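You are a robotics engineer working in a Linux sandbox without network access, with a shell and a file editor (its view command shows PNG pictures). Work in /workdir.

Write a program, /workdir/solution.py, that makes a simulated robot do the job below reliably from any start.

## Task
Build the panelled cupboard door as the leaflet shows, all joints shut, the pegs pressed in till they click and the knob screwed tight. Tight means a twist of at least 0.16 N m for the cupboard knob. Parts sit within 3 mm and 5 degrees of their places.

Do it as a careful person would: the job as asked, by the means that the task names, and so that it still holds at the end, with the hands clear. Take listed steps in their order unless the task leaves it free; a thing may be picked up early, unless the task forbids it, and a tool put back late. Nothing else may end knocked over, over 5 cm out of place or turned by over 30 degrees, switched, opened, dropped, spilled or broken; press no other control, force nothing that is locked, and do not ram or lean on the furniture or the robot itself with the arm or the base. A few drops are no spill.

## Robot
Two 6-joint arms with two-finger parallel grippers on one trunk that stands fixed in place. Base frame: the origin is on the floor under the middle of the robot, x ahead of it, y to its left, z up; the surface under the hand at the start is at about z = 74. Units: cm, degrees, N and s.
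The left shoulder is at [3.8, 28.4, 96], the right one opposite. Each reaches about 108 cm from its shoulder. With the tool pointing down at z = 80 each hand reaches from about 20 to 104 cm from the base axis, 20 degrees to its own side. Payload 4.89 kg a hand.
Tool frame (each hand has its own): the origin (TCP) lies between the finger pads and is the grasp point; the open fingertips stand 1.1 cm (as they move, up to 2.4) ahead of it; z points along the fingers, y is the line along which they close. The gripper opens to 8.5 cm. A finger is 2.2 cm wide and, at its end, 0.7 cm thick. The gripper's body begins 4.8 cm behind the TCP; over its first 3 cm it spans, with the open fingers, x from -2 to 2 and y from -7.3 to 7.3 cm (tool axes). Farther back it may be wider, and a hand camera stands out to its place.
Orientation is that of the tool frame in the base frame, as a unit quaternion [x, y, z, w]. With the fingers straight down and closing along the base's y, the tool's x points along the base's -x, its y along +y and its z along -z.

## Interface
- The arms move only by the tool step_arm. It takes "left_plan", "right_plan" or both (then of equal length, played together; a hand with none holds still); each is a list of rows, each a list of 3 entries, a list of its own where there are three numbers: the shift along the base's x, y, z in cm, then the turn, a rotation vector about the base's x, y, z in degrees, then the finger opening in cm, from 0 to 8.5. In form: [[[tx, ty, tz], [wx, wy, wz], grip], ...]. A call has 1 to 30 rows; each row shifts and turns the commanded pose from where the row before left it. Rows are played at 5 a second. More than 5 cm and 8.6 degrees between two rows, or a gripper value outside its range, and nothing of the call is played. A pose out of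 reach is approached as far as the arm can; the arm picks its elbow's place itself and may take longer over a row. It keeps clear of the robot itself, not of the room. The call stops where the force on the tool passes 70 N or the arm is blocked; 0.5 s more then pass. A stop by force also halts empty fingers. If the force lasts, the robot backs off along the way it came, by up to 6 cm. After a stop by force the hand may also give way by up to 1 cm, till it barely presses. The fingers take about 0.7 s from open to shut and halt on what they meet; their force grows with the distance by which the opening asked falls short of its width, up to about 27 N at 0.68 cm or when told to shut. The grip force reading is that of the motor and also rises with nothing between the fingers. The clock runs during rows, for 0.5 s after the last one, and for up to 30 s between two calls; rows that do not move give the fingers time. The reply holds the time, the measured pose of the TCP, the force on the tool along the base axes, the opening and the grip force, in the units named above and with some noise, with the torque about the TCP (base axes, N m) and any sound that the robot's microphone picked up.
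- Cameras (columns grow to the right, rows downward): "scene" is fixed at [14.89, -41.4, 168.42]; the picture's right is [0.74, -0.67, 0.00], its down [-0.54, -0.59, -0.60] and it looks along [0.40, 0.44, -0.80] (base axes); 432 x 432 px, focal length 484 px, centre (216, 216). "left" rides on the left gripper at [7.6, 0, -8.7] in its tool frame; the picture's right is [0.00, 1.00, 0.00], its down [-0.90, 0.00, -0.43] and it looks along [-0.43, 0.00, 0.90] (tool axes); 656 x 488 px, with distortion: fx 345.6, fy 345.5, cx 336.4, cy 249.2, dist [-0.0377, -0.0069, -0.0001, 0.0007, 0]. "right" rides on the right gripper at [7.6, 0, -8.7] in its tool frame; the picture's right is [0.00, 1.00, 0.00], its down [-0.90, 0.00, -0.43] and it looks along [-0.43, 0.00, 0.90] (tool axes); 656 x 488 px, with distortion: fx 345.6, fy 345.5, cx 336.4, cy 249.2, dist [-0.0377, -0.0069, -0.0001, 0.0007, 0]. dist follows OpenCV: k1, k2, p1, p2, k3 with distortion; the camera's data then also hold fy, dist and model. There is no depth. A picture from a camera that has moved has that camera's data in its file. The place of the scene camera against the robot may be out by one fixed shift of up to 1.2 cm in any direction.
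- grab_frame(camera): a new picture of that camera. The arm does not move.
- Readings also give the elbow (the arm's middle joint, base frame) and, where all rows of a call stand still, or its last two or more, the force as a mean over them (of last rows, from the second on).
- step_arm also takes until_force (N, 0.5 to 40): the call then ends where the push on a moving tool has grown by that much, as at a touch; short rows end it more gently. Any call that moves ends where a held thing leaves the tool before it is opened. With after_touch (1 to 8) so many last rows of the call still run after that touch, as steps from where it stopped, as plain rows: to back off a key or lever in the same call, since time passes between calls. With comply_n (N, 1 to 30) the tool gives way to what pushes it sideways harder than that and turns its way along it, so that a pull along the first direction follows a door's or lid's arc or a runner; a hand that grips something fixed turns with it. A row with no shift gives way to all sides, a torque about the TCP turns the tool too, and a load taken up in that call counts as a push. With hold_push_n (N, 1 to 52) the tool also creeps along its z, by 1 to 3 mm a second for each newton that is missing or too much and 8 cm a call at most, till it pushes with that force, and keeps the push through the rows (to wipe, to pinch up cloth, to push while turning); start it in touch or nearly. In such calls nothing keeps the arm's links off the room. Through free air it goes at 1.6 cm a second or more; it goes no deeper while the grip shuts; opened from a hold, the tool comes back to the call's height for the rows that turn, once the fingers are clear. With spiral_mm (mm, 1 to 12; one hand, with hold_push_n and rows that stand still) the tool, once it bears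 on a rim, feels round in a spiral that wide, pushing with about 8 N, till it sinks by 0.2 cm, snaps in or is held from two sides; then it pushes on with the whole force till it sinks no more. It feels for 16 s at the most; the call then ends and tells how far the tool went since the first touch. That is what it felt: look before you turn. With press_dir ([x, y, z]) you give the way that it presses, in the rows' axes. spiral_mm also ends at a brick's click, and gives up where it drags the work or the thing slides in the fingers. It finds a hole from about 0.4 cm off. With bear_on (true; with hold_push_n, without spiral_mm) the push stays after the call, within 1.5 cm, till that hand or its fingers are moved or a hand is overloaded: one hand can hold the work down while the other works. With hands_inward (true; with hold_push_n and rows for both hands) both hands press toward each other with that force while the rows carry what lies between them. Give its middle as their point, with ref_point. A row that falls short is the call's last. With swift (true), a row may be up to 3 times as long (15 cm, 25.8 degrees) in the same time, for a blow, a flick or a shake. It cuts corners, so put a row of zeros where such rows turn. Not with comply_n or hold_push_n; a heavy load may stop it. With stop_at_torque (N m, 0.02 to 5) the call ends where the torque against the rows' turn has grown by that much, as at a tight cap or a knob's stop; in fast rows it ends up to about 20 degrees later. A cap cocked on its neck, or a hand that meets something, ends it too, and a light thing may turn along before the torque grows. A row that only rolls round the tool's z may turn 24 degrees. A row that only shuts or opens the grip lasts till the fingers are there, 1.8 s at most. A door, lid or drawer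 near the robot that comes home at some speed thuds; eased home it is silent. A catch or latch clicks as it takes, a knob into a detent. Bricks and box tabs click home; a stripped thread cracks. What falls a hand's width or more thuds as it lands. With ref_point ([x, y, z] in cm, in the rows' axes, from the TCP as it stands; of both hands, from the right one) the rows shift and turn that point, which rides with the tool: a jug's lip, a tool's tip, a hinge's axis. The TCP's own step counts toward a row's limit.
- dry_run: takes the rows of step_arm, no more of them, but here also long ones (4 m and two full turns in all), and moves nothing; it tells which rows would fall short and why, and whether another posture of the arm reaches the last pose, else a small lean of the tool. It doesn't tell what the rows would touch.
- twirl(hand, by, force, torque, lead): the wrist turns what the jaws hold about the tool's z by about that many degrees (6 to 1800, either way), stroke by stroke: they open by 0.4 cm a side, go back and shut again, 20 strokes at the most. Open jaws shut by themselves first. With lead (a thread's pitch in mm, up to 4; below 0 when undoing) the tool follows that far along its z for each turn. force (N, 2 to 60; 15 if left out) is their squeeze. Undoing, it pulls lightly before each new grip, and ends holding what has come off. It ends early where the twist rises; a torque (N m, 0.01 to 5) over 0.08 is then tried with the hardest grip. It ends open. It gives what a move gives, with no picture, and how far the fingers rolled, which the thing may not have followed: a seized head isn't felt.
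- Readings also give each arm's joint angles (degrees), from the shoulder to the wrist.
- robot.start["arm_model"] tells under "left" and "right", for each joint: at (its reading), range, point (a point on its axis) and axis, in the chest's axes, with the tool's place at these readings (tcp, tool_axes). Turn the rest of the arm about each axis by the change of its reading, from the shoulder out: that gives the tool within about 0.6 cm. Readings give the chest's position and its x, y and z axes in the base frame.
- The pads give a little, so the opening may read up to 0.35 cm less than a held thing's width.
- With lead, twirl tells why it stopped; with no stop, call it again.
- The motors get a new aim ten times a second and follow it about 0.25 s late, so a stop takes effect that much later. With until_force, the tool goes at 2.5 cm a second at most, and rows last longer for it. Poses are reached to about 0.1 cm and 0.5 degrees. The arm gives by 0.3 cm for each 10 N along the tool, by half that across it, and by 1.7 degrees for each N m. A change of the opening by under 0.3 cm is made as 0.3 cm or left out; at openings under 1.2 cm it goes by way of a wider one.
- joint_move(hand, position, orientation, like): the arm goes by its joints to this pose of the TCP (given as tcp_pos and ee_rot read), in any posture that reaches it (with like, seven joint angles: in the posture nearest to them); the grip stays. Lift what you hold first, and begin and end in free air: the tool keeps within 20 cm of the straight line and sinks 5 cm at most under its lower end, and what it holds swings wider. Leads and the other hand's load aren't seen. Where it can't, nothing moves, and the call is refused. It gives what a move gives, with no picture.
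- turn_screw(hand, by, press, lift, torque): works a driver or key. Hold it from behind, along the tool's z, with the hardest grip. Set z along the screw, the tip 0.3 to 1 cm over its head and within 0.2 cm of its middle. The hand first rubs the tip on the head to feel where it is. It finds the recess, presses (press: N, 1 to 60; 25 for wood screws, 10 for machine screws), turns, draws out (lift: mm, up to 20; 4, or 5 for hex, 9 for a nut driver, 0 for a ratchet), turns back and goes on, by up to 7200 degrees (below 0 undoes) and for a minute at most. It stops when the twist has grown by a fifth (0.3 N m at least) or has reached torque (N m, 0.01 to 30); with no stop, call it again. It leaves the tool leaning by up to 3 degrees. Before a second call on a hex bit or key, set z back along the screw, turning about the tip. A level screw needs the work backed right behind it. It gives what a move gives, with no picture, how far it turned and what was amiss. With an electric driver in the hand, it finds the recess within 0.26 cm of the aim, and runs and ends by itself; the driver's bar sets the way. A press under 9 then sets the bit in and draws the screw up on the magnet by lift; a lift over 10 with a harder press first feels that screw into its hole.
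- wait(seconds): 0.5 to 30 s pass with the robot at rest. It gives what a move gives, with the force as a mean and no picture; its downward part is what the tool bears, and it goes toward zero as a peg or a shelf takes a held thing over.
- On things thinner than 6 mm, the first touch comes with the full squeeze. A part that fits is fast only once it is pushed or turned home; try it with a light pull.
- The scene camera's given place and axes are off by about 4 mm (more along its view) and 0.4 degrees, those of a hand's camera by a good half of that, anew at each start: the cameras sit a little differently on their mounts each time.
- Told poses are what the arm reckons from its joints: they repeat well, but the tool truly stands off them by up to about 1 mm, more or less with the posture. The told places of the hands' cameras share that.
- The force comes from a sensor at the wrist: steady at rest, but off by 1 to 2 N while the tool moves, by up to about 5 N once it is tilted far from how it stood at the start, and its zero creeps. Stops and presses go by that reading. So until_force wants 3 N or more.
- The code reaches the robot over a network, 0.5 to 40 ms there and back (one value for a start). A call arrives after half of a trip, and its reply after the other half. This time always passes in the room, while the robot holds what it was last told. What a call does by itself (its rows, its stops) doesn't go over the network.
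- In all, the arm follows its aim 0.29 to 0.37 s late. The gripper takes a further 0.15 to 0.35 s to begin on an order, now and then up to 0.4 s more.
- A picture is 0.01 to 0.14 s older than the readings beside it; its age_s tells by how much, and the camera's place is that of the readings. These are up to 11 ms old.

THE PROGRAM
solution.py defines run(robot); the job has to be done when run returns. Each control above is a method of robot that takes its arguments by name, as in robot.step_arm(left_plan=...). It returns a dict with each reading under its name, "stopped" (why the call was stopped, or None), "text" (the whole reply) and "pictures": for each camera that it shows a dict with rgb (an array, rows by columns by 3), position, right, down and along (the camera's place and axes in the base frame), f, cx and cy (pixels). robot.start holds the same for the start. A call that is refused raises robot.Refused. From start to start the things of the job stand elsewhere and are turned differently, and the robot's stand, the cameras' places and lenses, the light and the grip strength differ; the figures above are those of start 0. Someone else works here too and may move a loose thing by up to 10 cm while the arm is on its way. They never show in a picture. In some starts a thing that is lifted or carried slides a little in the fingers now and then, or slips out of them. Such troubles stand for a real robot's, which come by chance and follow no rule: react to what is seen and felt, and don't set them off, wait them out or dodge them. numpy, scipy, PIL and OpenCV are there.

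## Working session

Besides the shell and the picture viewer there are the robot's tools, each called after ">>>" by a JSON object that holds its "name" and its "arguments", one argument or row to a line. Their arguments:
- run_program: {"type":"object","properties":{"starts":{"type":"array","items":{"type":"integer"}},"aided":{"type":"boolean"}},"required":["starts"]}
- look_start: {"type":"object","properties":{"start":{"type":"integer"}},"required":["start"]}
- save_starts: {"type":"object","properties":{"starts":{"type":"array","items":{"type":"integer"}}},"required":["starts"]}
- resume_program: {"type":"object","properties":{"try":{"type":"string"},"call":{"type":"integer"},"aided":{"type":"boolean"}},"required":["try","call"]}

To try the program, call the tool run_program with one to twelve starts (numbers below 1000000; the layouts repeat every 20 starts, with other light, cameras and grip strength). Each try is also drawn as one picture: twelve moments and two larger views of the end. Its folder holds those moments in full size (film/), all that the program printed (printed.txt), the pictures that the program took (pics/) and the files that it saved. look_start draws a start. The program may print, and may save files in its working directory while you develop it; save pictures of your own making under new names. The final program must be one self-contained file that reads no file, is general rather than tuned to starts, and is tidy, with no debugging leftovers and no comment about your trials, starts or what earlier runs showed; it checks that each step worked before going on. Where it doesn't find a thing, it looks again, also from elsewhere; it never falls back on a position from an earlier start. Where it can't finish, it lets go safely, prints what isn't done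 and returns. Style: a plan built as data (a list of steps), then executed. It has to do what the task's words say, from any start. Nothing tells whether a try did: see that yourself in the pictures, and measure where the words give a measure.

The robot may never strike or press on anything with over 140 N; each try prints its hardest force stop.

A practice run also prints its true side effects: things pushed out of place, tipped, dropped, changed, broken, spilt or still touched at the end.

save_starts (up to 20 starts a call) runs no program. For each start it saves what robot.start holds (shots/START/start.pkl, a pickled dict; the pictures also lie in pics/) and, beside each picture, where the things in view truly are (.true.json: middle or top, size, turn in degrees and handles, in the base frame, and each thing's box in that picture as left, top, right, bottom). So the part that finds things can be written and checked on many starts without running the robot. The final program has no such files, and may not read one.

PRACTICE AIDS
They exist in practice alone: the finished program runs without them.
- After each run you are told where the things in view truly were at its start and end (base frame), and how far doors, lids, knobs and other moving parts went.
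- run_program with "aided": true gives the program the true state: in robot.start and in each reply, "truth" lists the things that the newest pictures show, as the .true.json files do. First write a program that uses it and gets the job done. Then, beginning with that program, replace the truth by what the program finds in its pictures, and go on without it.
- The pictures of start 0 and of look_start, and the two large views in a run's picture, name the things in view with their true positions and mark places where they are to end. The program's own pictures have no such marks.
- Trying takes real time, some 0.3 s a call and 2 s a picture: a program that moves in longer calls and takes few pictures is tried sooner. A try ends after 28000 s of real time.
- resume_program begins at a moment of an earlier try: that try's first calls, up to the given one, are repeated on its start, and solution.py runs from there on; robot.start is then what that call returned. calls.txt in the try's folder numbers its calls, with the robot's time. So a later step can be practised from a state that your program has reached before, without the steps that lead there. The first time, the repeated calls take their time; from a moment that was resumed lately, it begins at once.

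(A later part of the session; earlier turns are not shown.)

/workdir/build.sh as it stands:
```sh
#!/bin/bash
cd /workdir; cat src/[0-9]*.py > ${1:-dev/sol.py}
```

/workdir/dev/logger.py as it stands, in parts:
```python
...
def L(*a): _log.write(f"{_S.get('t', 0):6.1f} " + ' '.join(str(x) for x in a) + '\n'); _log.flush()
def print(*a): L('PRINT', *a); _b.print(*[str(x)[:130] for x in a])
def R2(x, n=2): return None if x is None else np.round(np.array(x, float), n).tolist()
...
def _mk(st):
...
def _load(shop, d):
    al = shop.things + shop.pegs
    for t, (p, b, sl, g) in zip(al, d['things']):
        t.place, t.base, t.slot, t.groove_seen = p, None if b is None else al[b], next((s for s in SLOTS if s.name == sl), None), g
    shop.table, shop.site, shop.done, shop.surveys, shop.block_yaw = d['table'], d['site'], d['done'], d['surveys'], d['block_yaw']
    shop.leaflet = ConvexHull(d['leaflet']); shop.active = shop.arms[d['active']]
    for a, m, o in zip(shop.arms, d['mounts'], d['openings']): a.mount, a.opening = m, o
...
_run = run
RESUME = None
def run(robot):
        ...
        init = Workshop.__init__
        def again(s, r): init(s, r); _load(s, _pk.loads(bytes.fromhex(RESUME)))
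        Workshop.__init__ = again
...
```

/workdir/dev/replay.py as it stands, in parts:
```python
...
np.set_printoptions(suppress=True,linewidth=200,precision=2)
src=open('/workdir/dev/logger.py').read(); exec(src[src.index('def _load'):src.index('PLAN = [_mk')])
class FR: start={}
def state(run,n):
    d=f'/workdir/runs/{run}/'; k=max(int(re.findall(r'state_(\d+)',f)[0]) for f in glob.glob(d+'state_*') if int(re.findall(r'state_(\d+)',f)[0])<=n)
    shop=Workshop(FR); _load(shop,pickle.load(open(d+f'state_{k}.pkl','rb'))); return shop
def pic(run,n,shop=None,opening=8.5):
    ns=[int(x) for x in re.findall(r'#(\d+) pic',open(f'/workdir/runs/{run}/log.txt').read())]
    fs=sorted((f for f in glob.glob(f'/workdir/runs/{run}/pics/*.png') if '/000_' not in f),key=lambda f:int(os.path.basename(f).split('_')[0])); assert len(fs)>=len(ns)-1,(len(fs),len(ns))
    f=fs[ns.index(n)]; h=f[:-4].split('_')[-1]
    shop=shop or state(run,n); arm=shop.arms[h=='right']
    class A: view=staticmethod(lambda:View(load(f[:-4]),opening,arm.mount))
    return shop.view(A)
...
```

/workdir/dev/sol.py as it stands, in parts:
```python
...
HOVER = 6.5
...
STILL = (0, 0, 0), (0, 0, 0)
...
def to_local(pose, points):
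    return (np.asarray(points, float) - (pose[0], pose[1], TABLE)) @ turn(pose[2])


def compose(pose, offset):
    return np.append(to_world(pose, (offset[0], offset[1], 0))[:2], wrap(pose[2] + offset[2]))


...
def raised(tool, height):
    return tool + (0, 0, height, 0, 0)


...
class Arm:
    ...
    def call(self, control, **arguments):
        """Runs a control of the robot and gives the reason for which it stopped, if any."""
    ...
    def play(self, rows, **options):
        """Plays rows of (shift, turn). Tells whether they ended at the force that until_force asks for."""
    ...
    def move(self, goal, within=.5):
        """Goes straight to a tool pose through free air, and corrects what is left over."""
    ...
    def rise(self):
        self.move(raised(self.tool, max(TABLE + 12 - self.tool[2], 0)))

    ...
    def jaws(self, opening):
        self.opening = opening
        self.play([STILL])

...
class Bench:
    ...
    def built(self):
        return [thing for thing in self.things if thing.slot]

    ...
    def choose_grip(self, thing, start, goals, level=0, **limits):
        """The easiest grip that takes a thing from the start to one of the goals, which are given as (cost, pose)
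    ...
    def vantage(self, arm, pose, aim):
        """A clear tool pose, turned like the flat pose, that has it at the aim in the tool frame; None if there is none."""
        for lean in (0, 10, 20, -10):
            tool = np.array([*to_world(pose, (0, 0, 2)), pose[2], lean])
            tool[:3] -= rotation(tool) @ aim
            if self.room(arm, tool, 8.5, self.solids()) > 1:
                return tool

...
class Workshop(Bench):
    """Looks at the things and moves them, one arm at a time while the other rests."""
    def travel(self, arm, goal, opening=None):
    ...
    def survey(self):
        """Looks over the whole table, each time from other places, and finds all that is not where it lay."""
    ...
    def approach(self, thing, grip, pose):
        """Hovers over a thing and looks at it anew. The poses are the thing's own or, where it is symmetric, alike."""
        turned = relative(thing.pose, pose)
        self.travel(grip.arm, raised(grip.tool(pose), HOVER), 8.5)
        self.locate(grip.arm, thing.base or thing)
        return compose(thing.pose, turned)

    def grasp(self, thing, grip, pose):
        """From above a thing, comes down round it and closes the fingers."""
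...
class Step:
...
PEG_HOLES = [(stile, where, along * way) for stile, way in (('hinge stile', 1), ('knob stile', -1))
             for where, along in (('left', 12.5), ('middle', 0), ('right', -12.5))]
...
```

```bash
cd /workdir && awk '/STEP left peg of the hinge stile set/{p=1} p' runs/022_start43/log.txt | grep -v -E "#[0-9]+ (survey)" | cut -c1-170 | head -24; cat dev/exp_drop.py; cat dev/t_lie_data.py; cat dev/cam.py
```

```text
 533.7 STEP left peg of the hinge stile set
 536.7   #321 approach r p[79.43, -25.04, 86.62] y2.3 l9.8 F[0.3, 0.7, 1.2] g8.52   
 536.7   #322 pic right
 536.7 measure peg block [78.03, -28.68, -87.68] -> [78.07, -28.61, -87.84] q0.59 err [-0.03, 0.09] 0.2 tilt 0
 538.4   #323 grasp r p[79.42, -24.9, 85.1] y2.3 l10.0 F[0.2, -0.1, 1.1] g2.48   
 541.2   #324 grasp r p[79.42, -24.98, 80.01] y2.3 l10.0 F[0.3, 0.4, 1.2] g2.48 {'until_force': 6}  
 542.6   #325 grasp r p[79.35, -25.04, 80.01] y2.2 l10.1 F[0.7, 0.8, 1.2] g0.88   
 542.6 grasped peg right 0 0 10 3.5 1.6
 544.1   #326 lift r p[79.43, -24.93, 86.58] y2.2 l10.1 F[0.6, 0.3, 1.0] g0.88   
 545.8   #327 set_peg r p[79.08, -7.74, 86.61] y14.5 l10.1 F[0.4, 0.0, 0.7] g0.0  stopped in row 6 (right hand): the held thing left the tool; the commanded pose is now t
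 545.8 PRINT left peg of the hinge stile set: stopped in row 6 (right hand): the held thing left the tool; the commanded pose is now the measured one
 547.0   #328 let_go r p[79.07, -7.73, 86.61] y14.5 l10.0 F[0.7, 0.2, 0.9] g1.4   
 548.2   #329 let_go r p[79.07, -7.71, 93.16] y14.5 l10.0 F[0.7, 0.4, 0.1] g1.4   
 549.2   #330 rise r p[79.07, -7.71, 93.13] y14.5 l10.0 F[0.5, 0.1, 0.4] g1.4   
 551.7   #332 pic right
 553.6   #334 pic right
 556.1   #336 pic right
 558.0   #338 pic right
 562.7   #341 pic left
 564.6   #343 pic left
 567.3   #345 pic left
 569.2   #347 pic left
 569.2 measure hinge stile [79.46, 1.43, 89.98] -> [79.39, 1.36, 90.07] q0.91 err [-0.11, -0.04] 0.1 tilt 0
 569.2 measure knob stile [63.02, 1.45, -90.02] -> [62.95, 1.4, -89.95] q0.90 err [-0.15, -0.0] 0.1 tilt 0

def _T(name): return [t for t in _S['truth'] if t['name'] == name]
def _show(tag):
    L('TRUTH', tag, [(t['name'], t['centre'], t['yaw'], t['tilt']) for t in _S['truth'] if t['name'] == 'cupboard knob' or (t['name'] == 'joint peg' and (t['tilt'] > 3 or t['centre'][2] < 76.7))])
def top(shop, xy, yaws=(0,)):
    for y in yaws:
        for arm in sorted(shop.arms, key=lambda a: -a.side * xy[1]):
            tool = shop.vantage(arm, np.array([*xy, y]), (7, 0, 8))
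            if tool is not None:
                shop.travel(arm, tool, 8.5); shop.view(arm); _show(f'top {R2(xy)}'); break
def exp(shop):
    knob = shop.knob
    top(shop, knob.pose[:2])
    # drop the knob as a slip would
    grip, start, _ = shop.choose_grip(knob, knob.pose, [(0, knob.pose)])
    xy = knob.pose[:2].copy()
    shop.lift(knob, grip, start); shop.held = None; grip.arm.jaws(4.5); grip.arm.play([STILL] * 8)
    top(shop, xy)
    k = _T('cupboard knob')
    if k and k[0]['tilt'] < 10:
        knob.place = np.array([*k[0]['centre'][:2], 0.])
        solids = shop.solids(knob); best = (np.inf,)
        for arm in shop.arms:
            g = Grip(arm, KNOB, 0, 0, 25, 1.2, 1.6); h = Grip(arm, KNOB, 0, 0, -65, .2, 1.6)
            a = min(((shop.strain(arm, g.tool(p), g.opening, solids), tuple(p)) for p in alike(KNOB, knob.pose)))
            b = min(((c + shop.strain(arm, h.tool(p), 3.5, solids), tuple(p)) for c, s in shop.free_spots(knob, knob.pose)[:40:4] for p in alike(KNOB, s)))
            if a[0] + b[0] < best[0]: best = (a[0] + b[0], g, h, np.array(a[1]), np.array(b[1]))
        L('LAY', best[0], R2(best[3]), R2(best[4]))
        _, g, h, a, b = best
        shop.lift(knob, g, a); shop.travel(g.arm, raised(g.tool(a), 13)); shop.held = knob, h, b
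        L('lowered', shop.lower(b)); shop.let_go(); xy = b[:2]
        top(shop, xy)
        k = _T('cupboard knob')
    if k:
        xy = np.array(k[0]['centre'][:2]); top(shop, xy, (40, -40))
        knob.place = np.array([*xy, 0.])
        g = shop.choose_grip(knob, knob.pose, [(0, knob.pose)])
        if g: shop.travel(g[0].arm, raised(g[0].tool(g[1]), HOVER), 8.5); shop.view(g[0].arm); _show('hover')
    peg = shop.pegs[1]
    grip, start, _ = shop.choose_grip(peg, peg.pose, [(0, peg.pose)]); xy = peg.pose[:2].copy()
    shop.lift(peg, grip, start); shop.held = None; grip.arm.jaws(2.5); grip.arm.play([STILL] * 8)
    top(shop, xy)
    peg = shop.pegs[3]
    grip, start, _ = shop.choose_grip(peg, peg.pose, [(0, peg.pose)])
    spot = shop.free_spots(knob, peg.pose)[6][1]
    shop.lift(peg, grip, start); shop.travel(grip.arm, raised(grip.tool((*spot[:2], start[2])), 8)); shop.held = None; grip.arm.jaws(2.5); grip.arm.play([STILL] * 8)
    top(shop, spot[:2])
    L('SURVEY'); knob.place = None
    try: shop.survey(); L('knob', R2(knob.pose), _S['share'], _err('knob', knob.pose))
    except Trouble as t: L('TROUBLE', t, _S['share'])
PLAN = PLAN[:4] + [_mk(Step('exp', exp))]
ATTEMPTS = 1
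from replay import *
import ast
def cases():
    out=[]
    for s in (0,1,2,4,6,9,12,16):
        run=f'020_start{s}'; lines=open(f'/workdir/runs/{run}/log.txt').read().split('\n')
        for i,l in enumerate(lines):
            if 'TRUTH' in l:
                n=int(re.findall(r'#(\d+) pic',lines[i-1])[0]); T=ast.literal_eval(l[l.index("[('"):]) if "[('" in l else []
                out.append((run,n,'hover' if 'hover' in l else 'top',T))
    return out
if __name__=='__main__':
    ims=[]
    for run,n,tag,T in cases():
        v=pic(run,n)
        for name,c,yaw,tilt in T:
            if name!='cupboard knob': continue
            u=v.project(np.array([c]))[0]
            if not(60<u[0]<596 and 50<u[1]<330): continue
            im=cv2.getRectSubPix(v.rgb[:,:,::-1].astype(np.uint8),(110,110),tuple(map(float,u)))
            im=cv2.resize(np.clip(im*2.,0,255).astype(np.uint8),(165,165),interpolation=cv2.INTER_CUBIC)
            cv2.putText(im,f'{run[9:]} {n} {tag[0]} {tilt}',(2,12),0,.45,(0,255,0)); ims.append(im)
    ims+=[ims[0]*0]*(-len(ims)%9)
    cv2.imwrite('/workdir/view/a.png',np.vstack([np.hstack(ims[i:i+9]) for i in range(0,len(ims),9)]))
import numpy as np, cv2, json
def load(name):
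    c=json.load(open(name+'.json')); c['rgb']=cv2.imread(name+'.png')[:,:,::-1].copy(); return c
def project(c,P):
    d=np.asarray(P,float)-np.array(c['position'])
    z=d@np.array(c['along']); x=d@np.array(c['right'])/z; y=d@np.array(c['down'])/z
    k1,k2,p1,p2,k3=c.get('dist',[0]*5); r2=x*x+y*y; s=1+k1*r2+k2*r2*r2+k3*r2**3
    xd=x*s+2*p1*x*y+p2*(r2+2*x*x); yd=y*s+p1*(r2+2*y*y)+2*p2*x*y
    return np.stack([c['f']*xd+c['cx'],c.get('fy',c['f'])*yd+c['cy']],-1)
def rect(c,o,ex,ey,rx,ry,res=40,grid=True):
    xs=np.arange(rx[0],rx[1],1/res); ys=np.arange(ry[1],ry[0],-1/res)
    X,Y=np.meshgrid(xs,ys); P=np.array(o)+X[...,None]*np.array(ex)+Y[...,None]*np.array(ey)
    uv=project(c,P).astype(np.float32)
    im=cv2.remap(c['rgb'],uv[...,0],uv[...,1],cv2.INTER_CUBIC)[:,:,::-1].copy()
    if grid:
        for x in range(int(np.ceil(rx[0])),int(rx[1])+1):
            u=int(round((x-rx[0])*res)); cv2.putText(im,str(x),(u-4,10),0,.35,(0,255,255))
            for y in range(int(np.ceil(ry[0])),int(ry[1])+1):
                v=int(round((ry[1]-y)*res)); cv2.circle(im,(u,v),1,(255,255,0),-1)
                if x==int(np.ceil(rx[0])): cv2.putText(im,str(y),(0,v+4),0,.35,(0,255,255))
    return im
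def ax(yaw):
    a=np.radians(yaw); return np.array([np.cos(a),np.sin(a),0]),np.array([-np.sin(a),np.cos(a),0])
def stack(ims):
    W=max(x.shape[1] for x in ims); return np.vstack([np.pad(x,((0,4),(0,W-x.shape[1]),(0,0))) for x in ims])
```

```bash
cd /workdir && awk '/STEP middle peg of the hinge stile set/{p=1} p' runs/022_start52/log.txt | grep -v -E "#[0-9]+ (survey)" | cut -c1-140 | sed -n '91,125p'; cat > dev/t_a.py <<'E'
from replay import *
ims=[]
for n,op in ((346,8.5),(376,8.5),(382,.87)):
    v=pic('022_start52',n,opening=op); im=v.rgb[:,:,::-1]
    ims.append(cv2.resize(np.clip(im[90:420,170:500]*1.3,0,255).astype(np.uint8),None,fx=1.6,fy=1.6,interpolation=cv2.INTER_CUBIC))
cv2.imwrite('/workdir/view/a.png',np.hstack(ims))
E
./build.sh; cd dev; python3 t_a.py
```

```text
 730.5   #428 set_peg r p[87.86, 1.86, 83.17] y29.7 l15.3 F[-0.2, -0.3, 0.9] g0.87   
 733.3   #429 set_peg r p[87.91, 1.89, 80.68] y29.7 l15.6 F[-0.7, -0.6, -0.1] g0.87 {'until_force': 6} stopped in row 12 (right hand): FORCE
 734.6   #430 let_go r p[87.91, 1.89, 80.69] y29.8 l15.1 F[-0.8, -0.2, -0.1] g1.35   
 735.8   #431 let_go r p[87.9, 1.9, 87.29] y29.7 l15.0 F[-0.8, -0.1, 0.4] g1.35   
 735.8 STEP middle peg of the hinge stile pressed
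 740.3   #432 press_peg r p[49.95, -51.98, 103.9] y0.1 l0.3 F[-0.5, -0.7, -0.3] g1.35   
 745.6   #433 press_peg l p[88.43, 2.73, 84.35] y-15.1 l9.9 F[-0.7, 0.4, -0.1] g0.0   
 746.6   #434 press_peg l p[88.52, 2.76, 82.79] y-15.6 l9.8 F[0.0, 0.8, 0.5] g0.0   
 752.2   #435 press_peg l p[88.54, 2.88, 79.21] y-15.1 l10.7 F[-5.7, 5.2, 22.0] g0.0 {'until_force': 30}  
 757.9   #436 press_peg l p[88.54, 2.88, 79.19] y-15.1 l10.7 F[-13.5, 8.3, 52.1] g0.0 {'hold_push_n': 52, 'press_dir': [0, 0, -1]}  
 759.1   #437 press_peg l p[88.46, 2.67, 81.1] y-15.0 l9.6 F[-0.2, 0.4, -0.4] g0.0   
 760.4   #438 press_peg l p[88.55, 2.73, 84.33] y-15.4 l9.8 F[-0.9, 0.2, -0.9] g0.0   
 760.4 PRINT middle peg of the hinge stile pressed: the peg does not click
 761.4   #439 rise l p[88.53, 2.74, 85.94] y-15.5 l9.8 F[0.2, 0.0, -0.7] g0.0   
 764.7   #441 pic left
 766.6   #443 pic left
 769.1   #445 pic left
 771.1   #447 pic left
 776.0   #450 pic right
 778.0   #452 pic right
 780.5   #454 pic right
 782.4   #456 pic right
 782.4 measure hinge stile [89.51, 2.68, 89.77] -> [89.69, 2.74, 89.75] q0.78 err [0.19, 0.04] -0.2 tilt 0
 782.4 measure knob stile [73.17, 2.97, -89.96] -> [73.07, 2.97, -90.43] q0.88 err [0.07, 0.07] -0.4 tilt 0
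 782.4 measure peg block [82.78, -21.26, 75.23] -> [82.92, -21.33, 75.27] q0.71 
 782.4 measure knob [75.87, -19.5, 0.0] -> [75.82, -19.45, 0.0] q0.60 err [0.02, 0.05] 0.0 tilt 0
 786.5   #457 inspect r p[81.85, 2.73, 94.97] y-0.3 l-0.2 F[-0.1, -1.0, -0.5] g8.52   
 786.5   #458 pic right
 786.5 measure hinge stile [89.69, 2.74, 89.75] -> [89.58, 2.6, 89.7] q0.59 err [0.08, -0.1] -0.3 tilt 0
 786.5 measure knob stile [73.07, 2.97, -90.43] -> [72.95, 2.95, -90.56] q0.92 err [-0.05, 0.05] -0.6 tilt 0
 786.5 door right [-0.08, -0.41, -0.13] ks[-0.23, 0.26, -0.26]
 786.5 STEP middle peg of the hinge stile pressed
 790.9   #459 press_peg r p[49.96, -52.02, 103.98] y0.1 l0.0 F[0.2, -0.6, 0.3] g8.52   
 796.2   #460 press_peg l p[88.49, 2.68, 84.38] y-15.6 l14.7 F[-0.1, 0.6, -0.8] g0.0   
 797.2   #461 press_peg l p[88.39, 2.78, 82.85] y-15.0 l15.2 F[-0.1, -0.3, -0.1] g0.0   
```

View /workdir/view/a.png

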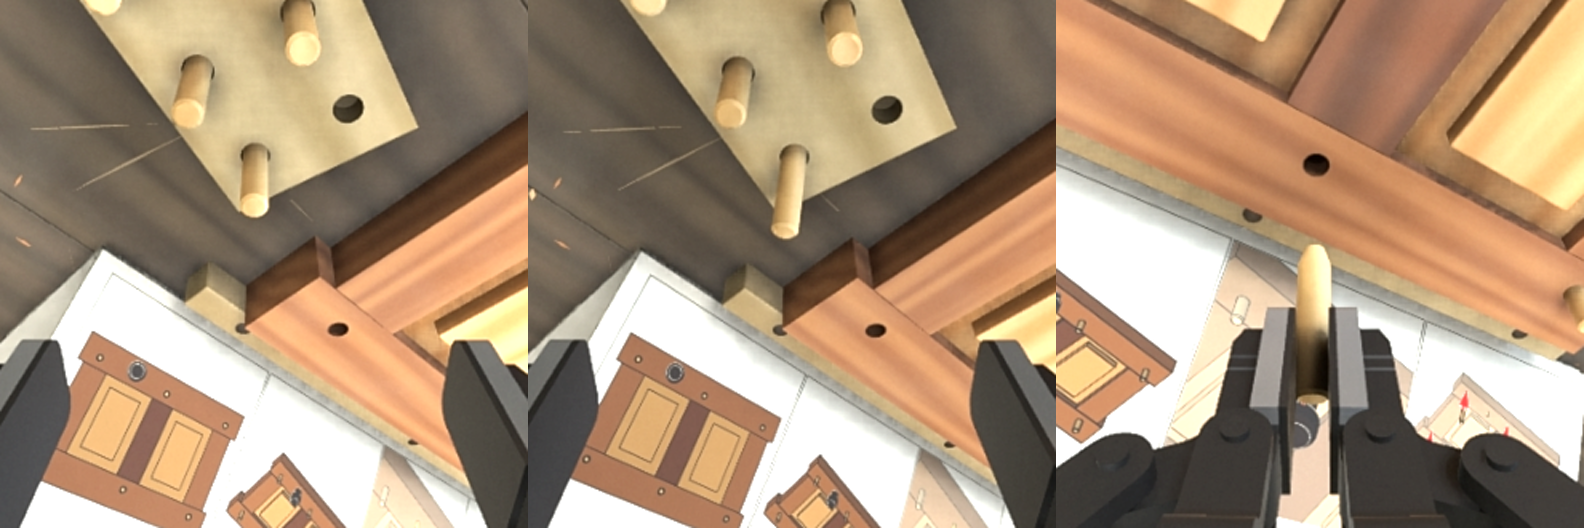

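```bash
cd /workdir && cat > devbuild.sh <<'E'
#!/bin/bash
# devbuild.sh [extra.py] [state.pkl ...] : solution.py with the logger; with states, resumes from the one whose clock fits
cd /workdir; ./build.sh
X=""; if [[ "$1" == *.py ]]; then X=$1; shift; fi
cat dev/sol.py dev/logger.py $X > solution.py
if [ -n "$1" ]; then python3 - "$@" <<'P'
import sys,re,os
d={}
for f in sys.argv[1:]:
    n=re.findall(r'state_(\d+)',f)[0]
    t=float(re.search(r'^ *([\d.]+) +#%s '%n,open(os.path.dirname(f)+'/log.txt').read(),re.M).group(1)); d[t]=open(f,'rb').read().hex(); print(os.path.dirname(f),n,t)
s=open('solution.py').read(); s=s.replace("RESUME = None","RESUME = %r"%d); open('solution.py','w').write(s)
P
fi
E
python3 - <<'E'
s=open('dev/logger.py').read()
s=s.replace("_load(s, _pk.loads(bytes.fromhex(RESUME)))","_load(s, _pk.loads(bytes.fromhex(RESUME[min(RESUME, key=lambda t: abs(t - robot.start['clock']))])))")
open('dev/logger.py','w').write(s)
E
cat > dev/exp_pegs.py <<'E'

def _pegs(tag):
    L('TRUTH', tag, [(t['centre'], t['yaw'], t['tilt']) for t in _S['truth'] if t['name'] == 'joint peg'])
    return [t for t in _S['truth'] if t['name'] == 'joint peg']
def exp(shop):
    rng = np.random.default_rng(int(shop.arms[0].robot.start['clock'] * 10))
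    holes = [PEG_HOLES[i] for i in rng.permutation(6)]
    for k in range(5):
        name, _, along = holes[k]
        stile = next(t for t in shop.built() if t.name == name); hole = compose(stile.pose, (along, .7, 0))
        spare = sorted((p for p in shop.pegs if p.place is not None), key=lambda p: np.linalg.norm((p.pose - hole)[:2]))
        try:
            peg = spare[0]; grip, start, goal = shop.choose_grip(peg, peg.pose, [(0, hole)]); arm = grip.arm
            start = shop.approach(peg, grip, start); _pegs('hover'); shop.grasp(peg, grip, start)
            shop.held = None; peg.place = None; peg.base = None
            if k == 0:
                arm.move(raised(arm.tool, rng.uniform(1, 6))); arm.jaws(2.5)
            else:
                arm.move(raised(grip.tool(start), HOVER))
                rows = arm.rows(raised(grip.tool(goal), HOVER), 3)[:29]
                at = rng.integers(-1, len(rows))
                plan = [[list(map(float, a)), list(map(float, b)), 2.5 if i >= at - 2 else 0.] for i, (a, b) in enumerate(rows)]
                L('DROP', at, len(rows)); arm.opening = 2.5
                arm.call('step_arm', **{arm.name + '_plan': plan})
            arm.play([STILL] * 8); arm.rise()
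        except Trouble as t:
            L('TROUBLE', t); shop.held = None; shop.active.jaws(2.5); shop.active.rise(); peg.place = peg.base = None
    seen = []
    v = Workshop.view
    def view(s, a):
        r = v(s, a)
        for t in _pegs('survey'):
            seen[:] = [u for u in seen if np.linalg.norm(np.subtract(u['centre'], t['centre'])) > .6] + [t]
        return r
    Workshop.view = view
    try: shop.survey()
    except Trouble as t: L('TROUBLE', t)
    Workshop.view = v
    L('RAW', seen[0])
    for t in seen:
        x, y, z = t['centre']
        arm = shop.arms[y < 0]
        L('PEG', t['centre'], t['yaw'], t['tilt'], R2(to_local(shop.door, t['centre'])), R2(to_local(shop.block.pose, t['centre'])))
        for yaw in (-80, 0, 80):
            tool = shop.vantage(arm, np.array([x, y, yaw]), (0, 0, 9))
            if tool is not None:
                shop.travel(arm, tool, 8.5); shop.view(arm); _pegs('close')
_i = [s.name for s in PLAN].index('joints shut') + 1
PLAN = PLAN[:_i] + [_mk(Step('exp', exp))]
ATTEMPTS = 1
E
S=""; for s in 40 41 42 43 44 45 48 52 53 55 56 58; do n=$(grep -B1 "STEP left peg of the hinge stile set" runs/022_start$s/log.txt | head -1 | grep -o '#[0-9]*' ); n=$(awk '/#[0-9]+/{match($0,/#[0-9]+/); n=substr($0,RSTART+1,RLENGTH-1)} /STEP left peg of the hinge stile set/{print n; exit}' runs/022_start$s/log.txt); S="$S runs/022_start$s/state_$n.pkl"; done; echo $S > dev/peg_states.txt; ./devbuild.sh dev/exp_pegs.py $S; sed -n '318,322p' runs/022_start43/calls.txt | cut -c1-150; grep -h "set_peg.*until" runs/022_start4[0-2]/log.txt | head -8 | cut -c1-140;  grep -h "grasp.*until" runs/022_start40/log.txt | tail -8 | cut -c1-140
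```

```text
runs/022_start40 354 599.1
runs/022_start41 300 526.9
runs/022_start42 320 564.2
runs/022_start43 320 533.7
runs/022_start44 316 514.5
runs/022_start45 272 475.9
runs/022_start48 308 561.8
runs/022_start52 326 567.2
runs/022_start53 334 576.7
runs/022_start55 275 495.5
runs/022_start56 347 597.3
runs/022_start58 265 454.2
318 533.7 s step_arm
319 533.7 s grab_frame
320 533.9 s grab_frame
321 536.7 s step_arm
322 536.7 s grab_frame
 623.2   #365 set_peg l p[78.82, 20.0, 79.56] y0.3 l0.2 F[-0.9, 0.1, 1.2] g0.88 {'until_force': 6} stopped in row 13 (left hand): FORCE 
 654.2   #383 set_peg l p[78.61, 7.68, 79.63] y-14.7 l5.5 F[-1.6, 0.3, 1.0] g0.88 {'until_force': 6} stopped in row 13 (left hand): FORCE 
 688.5   #400 set_peg r p[78.93, -4.93, 79.54] y15.4 l-0.0 F[0.0, 0.3, 1.0] g0.88 {'until_force': 6} stopped in row 13 (right hand): FORCE 
 719.3   #418 set_peg r p[63.96, 20.01, 79.54] y45.0 l-0.2 F[0.0, 0.2, 1.4] g0.88 {'until_force': 6} stopped in row 13 (right hand): FORCE 
 762.0   #439 set_peg r p[63.94, 7.37, 79.49] y30.1 l0.1 F[0.1, 0.1, 0.9] g0.88 {'until_force': 6} stopped in row 12 (right hand): FORCE 
 790.0   #455 set_peg r p[63.89, -5.12, 79.54] y14.9 l0.1 F[-0.2, 0.3, 1.3] g0.88 {'until_force': 6} stopped in row 13 (right hand): FORCE 
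 544.4   #310 set_peg l p[83.79, 28.31, 79.53] y-0.1 l-0.2 F[0.1, 1.2, 1.2] g0.88 {'until_force': 6} stopped in row 13 (left hand): FORCE 
 572.1   #326 set_peg l p[83.74, 15.7, 79.56] y-14.8 l-0.1 F[0.4, 0.4, 0.7] g0.88 {'until_force': 6} stopped in row 13 (left hand): FORCE 
 612.2   #359 grasp l p[71.53, -14.0, 79.93] y-9.6 l0.0 F[-0.7, 0.1, 0.6] g2.55 {'until_force': 6}  
 641.7   #375 grasp l p[75.03, -14.39, 80.0] y-69.6 l5.1 F[-1.0, 0.5, 0.9] g2.49 {'until_force': 6}  
 678.9   #394 grasp r p[74.59, -18.26, 79.95] y-9.5 l0.1 F[0.2, 0.3, 0.0] g2.44 {'until_force': 6}  
 707.1   #411 grasp r p[71.03, -17.61, 79.93] y50.6 l0.0 F[0.1, -0.1, 0.4] g2.49 {'until_force': 6}  
 749.4   #431 grasp r p[70.43, -21.24, 79.86] y5.0 l0.1 F[0.1, 0.3, 0.9] g2.53 {'until_force': 6}  
 780.1   #449 grasp r p[73.9, -21.79, 79.9] y5.7 l0.1 F[0.1, 0.4, 0.6] g2.44 {'until_force': 6}  
 828.5   #476 grasp r p[92.01, -24.32, 77.77] y60.2 l-0.2 F[0.0, -0.1, 0.1] g4.64 {'until_force': 6}  
1062.5   #513 grasp r p[63.06, 3.79, 78.16] y90.6 l-0.0 F[-0.3, 0.2, 0.2] g6.05 {'until_force': 6}  
```

>>> {"name": "resume_program", "arguments": {
  "try": "022_start40",
  "call": 354,
  "aided": true
}}

```text
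start 40: the program ran to its end; ended at 782 s after 103 calls; force stops 0; side effects: none; picture: runs/023_start40/film.png
truly, at the start (base frame, cm): hinge stile middle [66.2, 3.6, 75.3], turned -44.0 degrees; knob stile middle [77.8, -35.7, 75.9], turned 172.0 degrees; end rail middle [53.2, 44.4, 75.3], turned -160.0 degrees; dark middle rail middle [68.7, 46.3, 75.3], turned 14.0 degrees; end rail middle [60.1, 26.5, 75.3], turned 104.0 degrees; raised panel middle [82.0, 42.6, 75.3], turned -178.0 degrees; raised panel middle [57.3, -20.9, 75.3], turned -111.0 degrees; joint peg middle [71.5, -14.1, 76.9], turned -99.0 degrees; joint peg middle [70.9, -17.7, 76.9], turned -99.0 degrees; joint peg middle [70.3, -21.2, 76.9], turned -99.0 degrees; joint peg middle [75.0, -14.7, 76.9], turned -99.0 degrees; joint peg middle [74.5, -18.3, 76.9], turned -99.0 degrees; joint peg middle [73.9, -21.8, 76.9], turned -99.0 degrees; cupboard knob middle [91.9, -24.3, 75.6], turned -133.0 degrees; joint peg block middle [72.7, -18.0, 75.0], turned -99.0 degrees; door leaflet middle [93.7, 2.4, 87.3], turned -93.0 degrees
truly, at the end (base frame, cm): hinge stile middle [79.5, 7.4, 75.3], turned -90.0 degrees; knob stile middle [63.1, 7.4, 75.9], turned 90.0 degrees; end rail middle [71.3, -5.2, 75.3], turned -90.0 degrees; dark middle rail middle [71.3, 7.4, 75.3], turned -90.0 degrees; end rail middle [71.3, 19.8, 75.3], turned 90.0 degrees; raised panel middle [71.4, 1.2, 75.3], turned 90.0 degrees; raised panel middle [71.4, 13.7, 75.3], turned -90.0 degrees; joint peg middle [71.3, -14.0, 76.9], turned -99.0 degrees; joint peg middle [67.8, -9.9, 74.5], turned -176.0 degrees; joint peg middle [74.8, 10.4, 76.2], turned -90.0 degrees; joint peg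 middle [75.3, -13.5, 78.1], turned -87.0 degrees; joint peg middle [73.5, -15.3, 78.1], turned -83.0 degrees; joint peg middle [73.7, -21.7, 76.9], turned -99.0 degrees; cupboard knob middle [91.9, -24.3, 75.6], turned -133.0 degrees
The door is built.
```

>>> {"name": "resume_program", "arguments": {
  "try": "022_start41",
  "call": 300,
  "aided": true
}}

```text
start 41: the program ran to its end; ended at 697 s after 104 calls; force stops 0; side effects: none; picture: runs/024_start41/film.png
truly, at the start (base frame, cm): hinge stile middle [82.0, 13.3, 75.3], turned -97.0 degrees; knob stile middle [84.2, -28.6, 75.9], turned 9.0 degrees; end rail middle [63.7, 32.1, 75.3], turned -135.0 degrees; dark middle rail middle [60.4, 52.5, 75.3], turned 171.0 degrees; end rail middle [77.8, 56.7, 75.3], turned -128.0 degrees; raised panel middle [80.8, 40.8, 75.3], turned 175.0 degrees; raised panel middle [66.5, 13.9, 75.3], turned 52.0 degrees; joint peg middle [64.3, -3.8, 76.9], turned -68.0 degrees; joint peg middle [65.7, -7.1, 76.9], turned -68.0 degrees; joint peg middle [67.1, -10.4, 76.9], turned -68.0 degrees; joint peg middle [67.7, -2.4, 76.9], turned -68.0 degrees; joint peg middle [69.0, -5.7, 76.9], turned -68.0 degrees; joint peg middle [70.4, -9.1, 76.9], turned -68.0 degrees; cupboard knob middle [62.1, -22.6, 75.6], turned 146.0 degrees; joint peg block middle [67.4, -6.4, 75.0], turned -68.0 degrees
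truly, at the end (base frame, cm): hinge stile middle [84.5, 16.0, 75.3], turned -90.0 degrees; knob stile middle [68.1, 16.1, 75.9], turned 90.0 degrees; end rail middle [76.3, 28.5, 75.3], turned 90.0 degrees; dark middle rail middle [76.3, 16.1, 75.3], turned 90.0 degrees; end rail middle [76.3, 3.6, 75.3], turned -90.0 degrees; raised panel middle [76.4, 22.2, 75.3], turned 89.0 degrees; raised panel middle [76.4, 9.9, 75.3], turned 90.0 degrees; joint peg middle [66.6, 12.5, 78.9], turned -30.0 degrees; joint peg middle [67.3, -10.8, 77.0], turned -50.0 degrees; joint peg middle [79.1, -1.4, 74.5], turned -72.0 degrees; joint peg middle [73.8, -3.7, 74.5], turned -34.0 degrees; cupboard knob middle [62.1, -22.6, 75.6], turned 146.0 degrees
The door is built.
```

>>> {"name": "resume_program", "arguments": {
  "try": "022_start42",
  "call": 320,
  "aided": true
}}

```text
start 42: the program ran to its end; ended at 740 s after 103 calls; force stops 0; side effects: none; picture: runs/025_start42/film.png
truly, at the start (base frame, cm): hinge stile middle [68.0, -0.1, 75.3], turned -91.0 degrees; knob stile middle [57.0, -43.2, 75.9], turned -178.0 degrees; end rail middle [53.5, 2.8, 75.3], turned 144.0 degrees; dark middle rail middle [46.0, 22.6, 75.3], turned 33.0 degrees; end rail middle [48.7, 43.6, 75.3], turned -104.0 degrees; raised panel middle [80.0, 38.8, 75.3], turned -68.0 degrees; raised panel middle [49.2, -24.0, 75.3], turned -81.0 degrees; joint peg middle [69.0, -22.3, 76.9], turned -113.0 degrees; joint peg middle [67.5, -25.6, 76.9], turned -113.0 degrees; joint peg middle [66.1, -28.9, 76.9], turned -113.0 degrees; joint peg middle [72.3, -23.7, 76.9], turned -113.0 degrees; joint peg middle [70.9, -27.0, 76.9], turned -113.0 degrees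; joint peg middle [69.4, -30.3, 76.9], turned -113.0 degrees; cupboard knob middle [46.2, -9.6, 75.6], turned 9.0 degrees; door leaflet middle [84.6, 3.1, 87.3], turned -90.0 degrees; joint peg block middle [69.2, -26.3, 75.0], turned -113.0 degrees
truly, at the end (base frame, cm): hinge stile middle [69.5, 0.0, 75.3], turned -90.0 degrees; knob stile middle [53.1, 0.0, 75.9], turned 90.0 degrees; end rail middle [61.3, 12.5, 75.3], turned 90.0 degrees; dark middle rail middle [61.3, 0.0, 75.3], turned 90.0 degrees; end rail middle [61.3, -12.5, 75.3], turned -90.0 degrees; raised panel middle [61.4, -6.1, 75.3], turned -90.0 degrees; raised panel middle [61.4, 6.2, 75.3], turned -90.0 degrees; joint peg middle [69.0, -22.3, 76.9], turned -111.0 degrees; joint peg middle [55.0, -16.1, 74.5], turned -88.0 degrees; joint peg middle [66.5, -28.5, 76.5], turned -176.0 degrees; joint peg middle [71.6, -24.4, 76.5], turned -178.0 degrees; joint peg middle [70.1, -24.2, 76.5], turned 180.0 degrees; joint peg middle [69.5, -30.3, 76.9], turned -113.0 degrees; cupboard knob middle [60.6, -22.5, 75.6], turned -21.0 degrees; joint peg block middle [69.2, -26.3, 75.0], turned -113.0 degrees
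The door is built.
```

>>> {"name": "resume_program", "arguments": {
  "try": "022_start43",
  "call": 320,
  "aided": true
}}

```text
start 43: the program ran to its end; ended at 702 s after 101 calls; force stops 0; side effects: none; picture: runs/026_start43/film.png
truly, at the start (base frame, cm): hinge stile middle [77.5, 1.4, 75.3], turned -91.0 degrees; knob stile middle [72.1, -40.8, 75.9], turned 178.0 degrees; end rail middle [57.6, 21.6, 75.3], turned -116.0 degrees; dark middle rail middle [64.7, 36.9, 75.3], turned -100.0 degrees; end rail middle [63.5, 3.8, 75.3], turned 139.0 degrees; raised panel middle [74.4, 23.8, 75.3], turned 90.0 degrees; raised panel middle [64.3, -16.3, 75.3], turned -175.0 degrees; joint peg middle [76.2, -25.1, 76.9], turned -88.0 degrees; joint peg middle [76.3, -28.7, 76.9], turned -88.0 degrees; joint peg middle [76.5, -32.3, 76.9], turned -88.0 degrees; joint peg middle [79.8, -25.0, 76.9], turned -88.0 degrees; joint peg middle [79.9, -28.6, 76.9], turned -88.0 degrees; joint peg middle [80.1, -32.2, 76.9], turned -88.0 degrees; cupboard knob middle [50.8, -26.6, 75.6], turned -130.0 degrees; joint peg block middle [78.1, -28.7, 75.0], turned -88.0 degrees; door leaflet middle [93.9, -3.0, 87.3], turned -90.0 degrees
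truly, at the end (base frame, cm): hinge stile middle [79.5, 1.4, 75.3], turned -90.0 degrees; knob stile middle [63.1, 1.4, 75.9], turned 90.0 degrees; end rail middle [71.3, -11.1, 75.3], turned -90.0 degrees; dark middle rail middle [71.3, 1.4, 75.3], turned -90.0 degrees; end rail middle [71.3, 13.9, 75.3], turned 90.0 degrees; raised panel middle [71.4, 7.7, 75.3], turned 90.0 degrees; raised panel middle [71.4, -5.0, 75.3], turned 90.0 degrees; joint peg middle [76.2, -24.8, 77.0], turned -84.0 degrees; joint peg middle [68.9, -18.4, 74.5], turned -157.0 degrees; joint peg middle [78.4, -18.5, 74.5], turned -162.0 degrees; joint peg middle [77.3, -15.2, 74.5], turned -102.0 degrees; cupboard knob middle [50.8, -26.6, 75.6], turned -130.0 degrees
The door is built.
```

>>> {"name": "resume_program", "arguments": {
  "try": "022_start44",
  "call": 316,
  "aided": true
}}

```text
start 44: the program ran to its end; ended at 702 s after 107 calls; force stops 0; side effects: none; picture: runs/027_start44/film.png
truly, at the start (base frame, cm): hinge stile middle [77.8, 9.7, 75.3], turned -91.0 degrees; knob stile middle [71.5, -27.9, 75.9], turned 10.0 degrees; end rail middle [62.5, 15.1, 75.3], turned 71.0 degrees; dark middle rail middle [70.4, 30.6, 75.3], turned 4.0 degrees; end rail middle [59.8, 53.5, 75.3], turned -122.0 degrees; raised panel middle [82.0, 47.5, 75.3], turned -97.0 degrees; raised panel middle [64.4, -1.9, 75.3], turned 78.0 degrees; joint peg middle [68.6, -12.4, 76.9], turned -86.0 degrees; joint peg middle [68.9, -16.0, 76.9], turned -86.0 degrees; joint peg middle [69.2, -19.5, 76.9], turned -86.0 degrees; joint peg middle [72.2, -12.1, 76.9], turned -86.0 degrees; joint peg middle [72.5, -15.7, 76.9], turned -86.0 degrees;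 joint peg middle [72.7, -19.3, 76.9], turned -86.0 degrees; cupboard knob middle [53.6, -17.3, 75.6], turned 33.0 degrees; joint peg block middle [70.7, -15.8, 75.0], turned -86.0 degrees; door leaflet middle [94.5, 12.3, 87.3], turned -89.0 degrees
truly, at the end (base frame, cm): hinge stile middle [79.5, 9.6, 75.3], turned -90.0 degrees; knob stile middle [63.1, 9.7, 75.9], turned 90.0 degrees; end rail middle [71.3, 22.1, 75.3], turned 90.0 degrees; dark middle rail middle [71.3, 9.6, 75.3], turned 90.0 degrees; end rail middle [71.3, -2.9, 75.3], turned -90.0 degrees; raised panel middle [71.4, 3.3, 75.3], turned -90.0 degrees; raised panel middle [71.4, 15.8, 75.3], turned 90.0 degrees; joint peg middle [69.1, -7.1, 74.5], turned 75.0 degrees; joint peg middle [70.5, -14.2, 78.1], turned -79.0 degrees; joint peg middle [68.8, -8.7, 74.5], turned 94.0 degrees; joint peg middle [72.2, -12.1, 76.9], turned -88.0 degrees; joint peg middle [77.8, 10.8, 77.2], turned -172.0 degrees; joint peg middle [72.7, -19.3, 76.9], turned -86.0 degrees; cupboard knob middle [53.6, -17.3, 75.6], turned 33.0 degrees
The door is built.
```

>>> {"name": "resume_program", "arguments": {
  "try": "022_start45",
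  "call": 272,
  "aided": true
}}

```text
start 45: the program ran to its end; ended at 648 s after 102 calls; force stops 0; side effects: none; picture: runs/028_start45/film.png
truly, at the start (base frame, cm): hinge stile middle [69.4, -3.0, 75.3], turned -90.0 degrees; knob stile middle [62.3, -44.6, 75.9], turned -174.0 degrees; end rail middle [50.8, 10.2, 75.3], turned 52.0 degrees; dark middle rail middle [55.9, 30.0, 75.3], turned -89.0 degrees; end rail middle [49.7, 38.8, 75.3], turned 74.0 degrees; raised panel middle [54.9, -8.6, 75.3], turned 57.0 degrees; raised panel middle [47.0, -27.6, 75.3], turned 166.0 degrees; joint peg middle [57.3, -29.4, 76.9], turned -55.0 degrees; joint peg middle [59.4, -32.3, 76.9], turned -55.0 degrees; joint peg middle [61.4, -35.3, 76.9], turned -55.0 degrees; joint peg middle [60.3, -27.3, 76.9], turned -55.0 degrees; joint peg middle [62.4, -30.3, 76.9], turned -55.0 degrees; joint peg middle [64.4, -33.2, 76.9], turned -55.0 degrees; cupboard knob middle [75.6, -28.5, 75.6], turned -130.0 degrees; joint peg block middle [60.9, -31.3, 75.0], turned -55.0 degrees; door leaflet middle [83.9, -3.0, 87.3], turned -90.0 degrees
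truly, at the end (base frame, cm): hinge stile middle [69.5, -2.8, 75.3], turned -90.0 degrees; knob stile middle [53.1, -2.8, 75.9], turned 90.0 degrees; end rail middle [61.3, 9.8, 75.3], turned 90.0 degrees; dark middle rail middle [61.3, -2.7, 75.3], turned -90.0 degrees; end rail middle [61.3, -15.3, 75.3], turned -90.0 degrees; raised panel middle [61.4, -9.0, 75.3], turned 90.0 degrees; raised panel middle [61.4, 3.6, 75.3], turned 90.0 degrees; joint peg middle [55.8, -23.6, 74.5], turned 15.0 degrees; joint peg middle [60.7, -28.2, 78.1], turned -68.0 degrees; joint peg middle [61.4, -35.3, 76.9], turned -55.0 degrees; joint peg middle [60.3, -27.4, 76.9], turned -53.0 degrees; joint peg middle [61.4, -22.7, 74.5], turned 24.0 degrees; joint peg middle [69.9, -20.0, 75.3], turned 101.0 degrees; cupboard knob middle [75.6, -28.5, 75.6], turned -130.0 degrees; joint peg block middle [60.9, -31.3, 75.0], turned -55.0 degrees
The door is built.
```

>>> {"name": "resume_program", "arguments": {
  "try": "022_start52",
  "call": 326,
  "aided": true
}}

```text
start 52: the program ran to its end; ended at 745 s after 104 calls; force stops 0; side effects: none; picture: runs/029_start52/film.png
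truly, at the start (base frame, cm): hinge stile middle [88.6, 2.9, 75.3], turned -93.0 degrees; knob stile middle [79.7, -37.5, 75.9], turned -173.0 degrees; end rail middle [63.2, 1.4, 75.3], turned 4.0 degrees; dark middle rail middle [66.8, 29.5, 75.3], turned -69.0 degrees; end rail middle [92.1, 39.1, 75.3], turned -115.0 degrees; raised panel middle [72.9, 11.6, 75.3], turned -176.0 degrees; raised panel middle [66.5, -23.8, 75.3], turned -173.0 degrees; joint peg middle [82.0, -17.3, 76.9], turned -105.0 degrees; joint peg middle [81.1, -20.8, 76.9], turned -105.0 degrees; joint peg middle [80.2, -24.3, 76.9], turned -105.0 degrees; joint peg middle [85.5, -18.2, 76.9], turned -105.0 degrees; joint peg middle [84.6, -21.7, 76.9], turned -105.0 degrees; joint peg middle [83.7, -25.2, 76.9], turned -105.0 degrees; cupboard knob middle [76.0, -4.5, 75.6], turned 108.0 degrees; joint peg block middle [82.8, -21.2, 75.0], turned -105.0 degrees
truly, at the end (base frame, cm): hinge stile middle [89.5, 2.8, 75.3], turned -90.0 degrees; knob stile middle [73.1, 2.9, 75.9], turned 90.0 degrees; end rail middle [81.3, 15.4, 75.3], turned 90.0 degrees; dark middle rail middle [81.3, 2.8, 75.3], turned -90.0 degrees; end rail middle [81.3, -9.7, 75.3], turned -90.0 degrees; raised panel middle [81.4, -3.4, 75.3], turned -90.0 degrees; raised panel middle [81.4, 9.1, 75.3], turned -90.0 degrees; joint peg middle [82.0, -17.3, 76.9], turned -104.0 degrees; joint peg middle [76.7, 1.5, 77.1], turned 1.0 degrees; joint peg middle [85.4, -8.1, 78.9], turned -73.0 degrees; joint peg middle [82.3, -15.0, 74.4], turned 77.0 degrees; cupboard knob middle [75.8, -19.5, 75.6], turned 93.0 degrees
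The door is built.
```

>>> {"name": "resume_program", "arguments": {
  "try": "022_start58",
  "call": 265,
  "aided": true
}}

```text
start 58: the program ran to its end; ended at 617 s after 98 calls; force stops 0; side effects: none; picture: runs/030_start58/film.png
truly, at the start (base frame, cm): hinge stile middle [56.5, -0.2, 75.3], turned -125.0 degrees; knob stile middle [67.8, -42.3, 75.9], turned 176.0 degrees; end rail middle [61.6, 21.1, 75.3], turned 106.0 degrees; dark middle rail middle [46.9, 29.9, 75.3], turned 169.0 degrees; end rail middle [55.7, 46.3, 75.3], turned -80.0 degrees; raised panel middle [77.8, 36.1, 75.3], turned 128.0 degrees; raised panel middle [53.1, -28.4, 75.3], turned 31.0 degrees; joint peg middle [73.1, -25.0, 76.9], turned -125.0 degrees; joint peg middle [71.0, -28.0, 76.9], turned -125.0 degrees; joint peg middle [68.9, -30.9, 76.9], turned -125.0 degrees; joint peg middle [76.0, -27.1, 76.9], turned -125.0 degrees; joint peg middle [73.9, -30.1, 76.9], turned -125.0 degrees; joint peg middle [71.8, -33.0, 76.9], turned -125.0 degrees; cupboard knob middle [83.3, -29.4, 75.6], turned -149.0 degrees; joint peg block middle [72.4, -29.0, 75.0], turned -125.0 degrees; door leaflet middle [88.9, 2.0, 87.3], turned -90.0 degrees
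truly, at the end (base frame, cm): hinge stile middle [74.5, 2.1, 75.3], turned -90.0 degrees; knob stile middle [58.1, 2.1, 75.9], turned 90.0 degrees; end rail middle [66.3, 14.6, 75.3], turned 90.0 degrees; dark middle rail middle [66.3, 2.1, 75.3], turned 90.0 degrees; end rail middle [66.3, -10.4, 75.3], turned -90.0 degrees; raised panel middle [66.4, -4.1, 75.3], turned 90.0 degrees; raised panel middle [66.4, 8.3, 75.3], turned 90.0 degrees; joint peg middle [73.5, -24.9, 76.9], turned -133.0 degrees; joint peg middle [62.4, -16.7, 74.5], turned -139.0 degrees; joint peg middle [69.3, -28.5, 78.2], turned -139.0 degrees; joint peg middle [74.2, -11.8, 77.1], turned -171.0 degrees; cupboard knob middle [83.3, -29.4, 75.6], turned -149.0 degrees; joint peg block middle [72.4, -29.0, 75.0], turned -125.0 degrees
The door is built.
```

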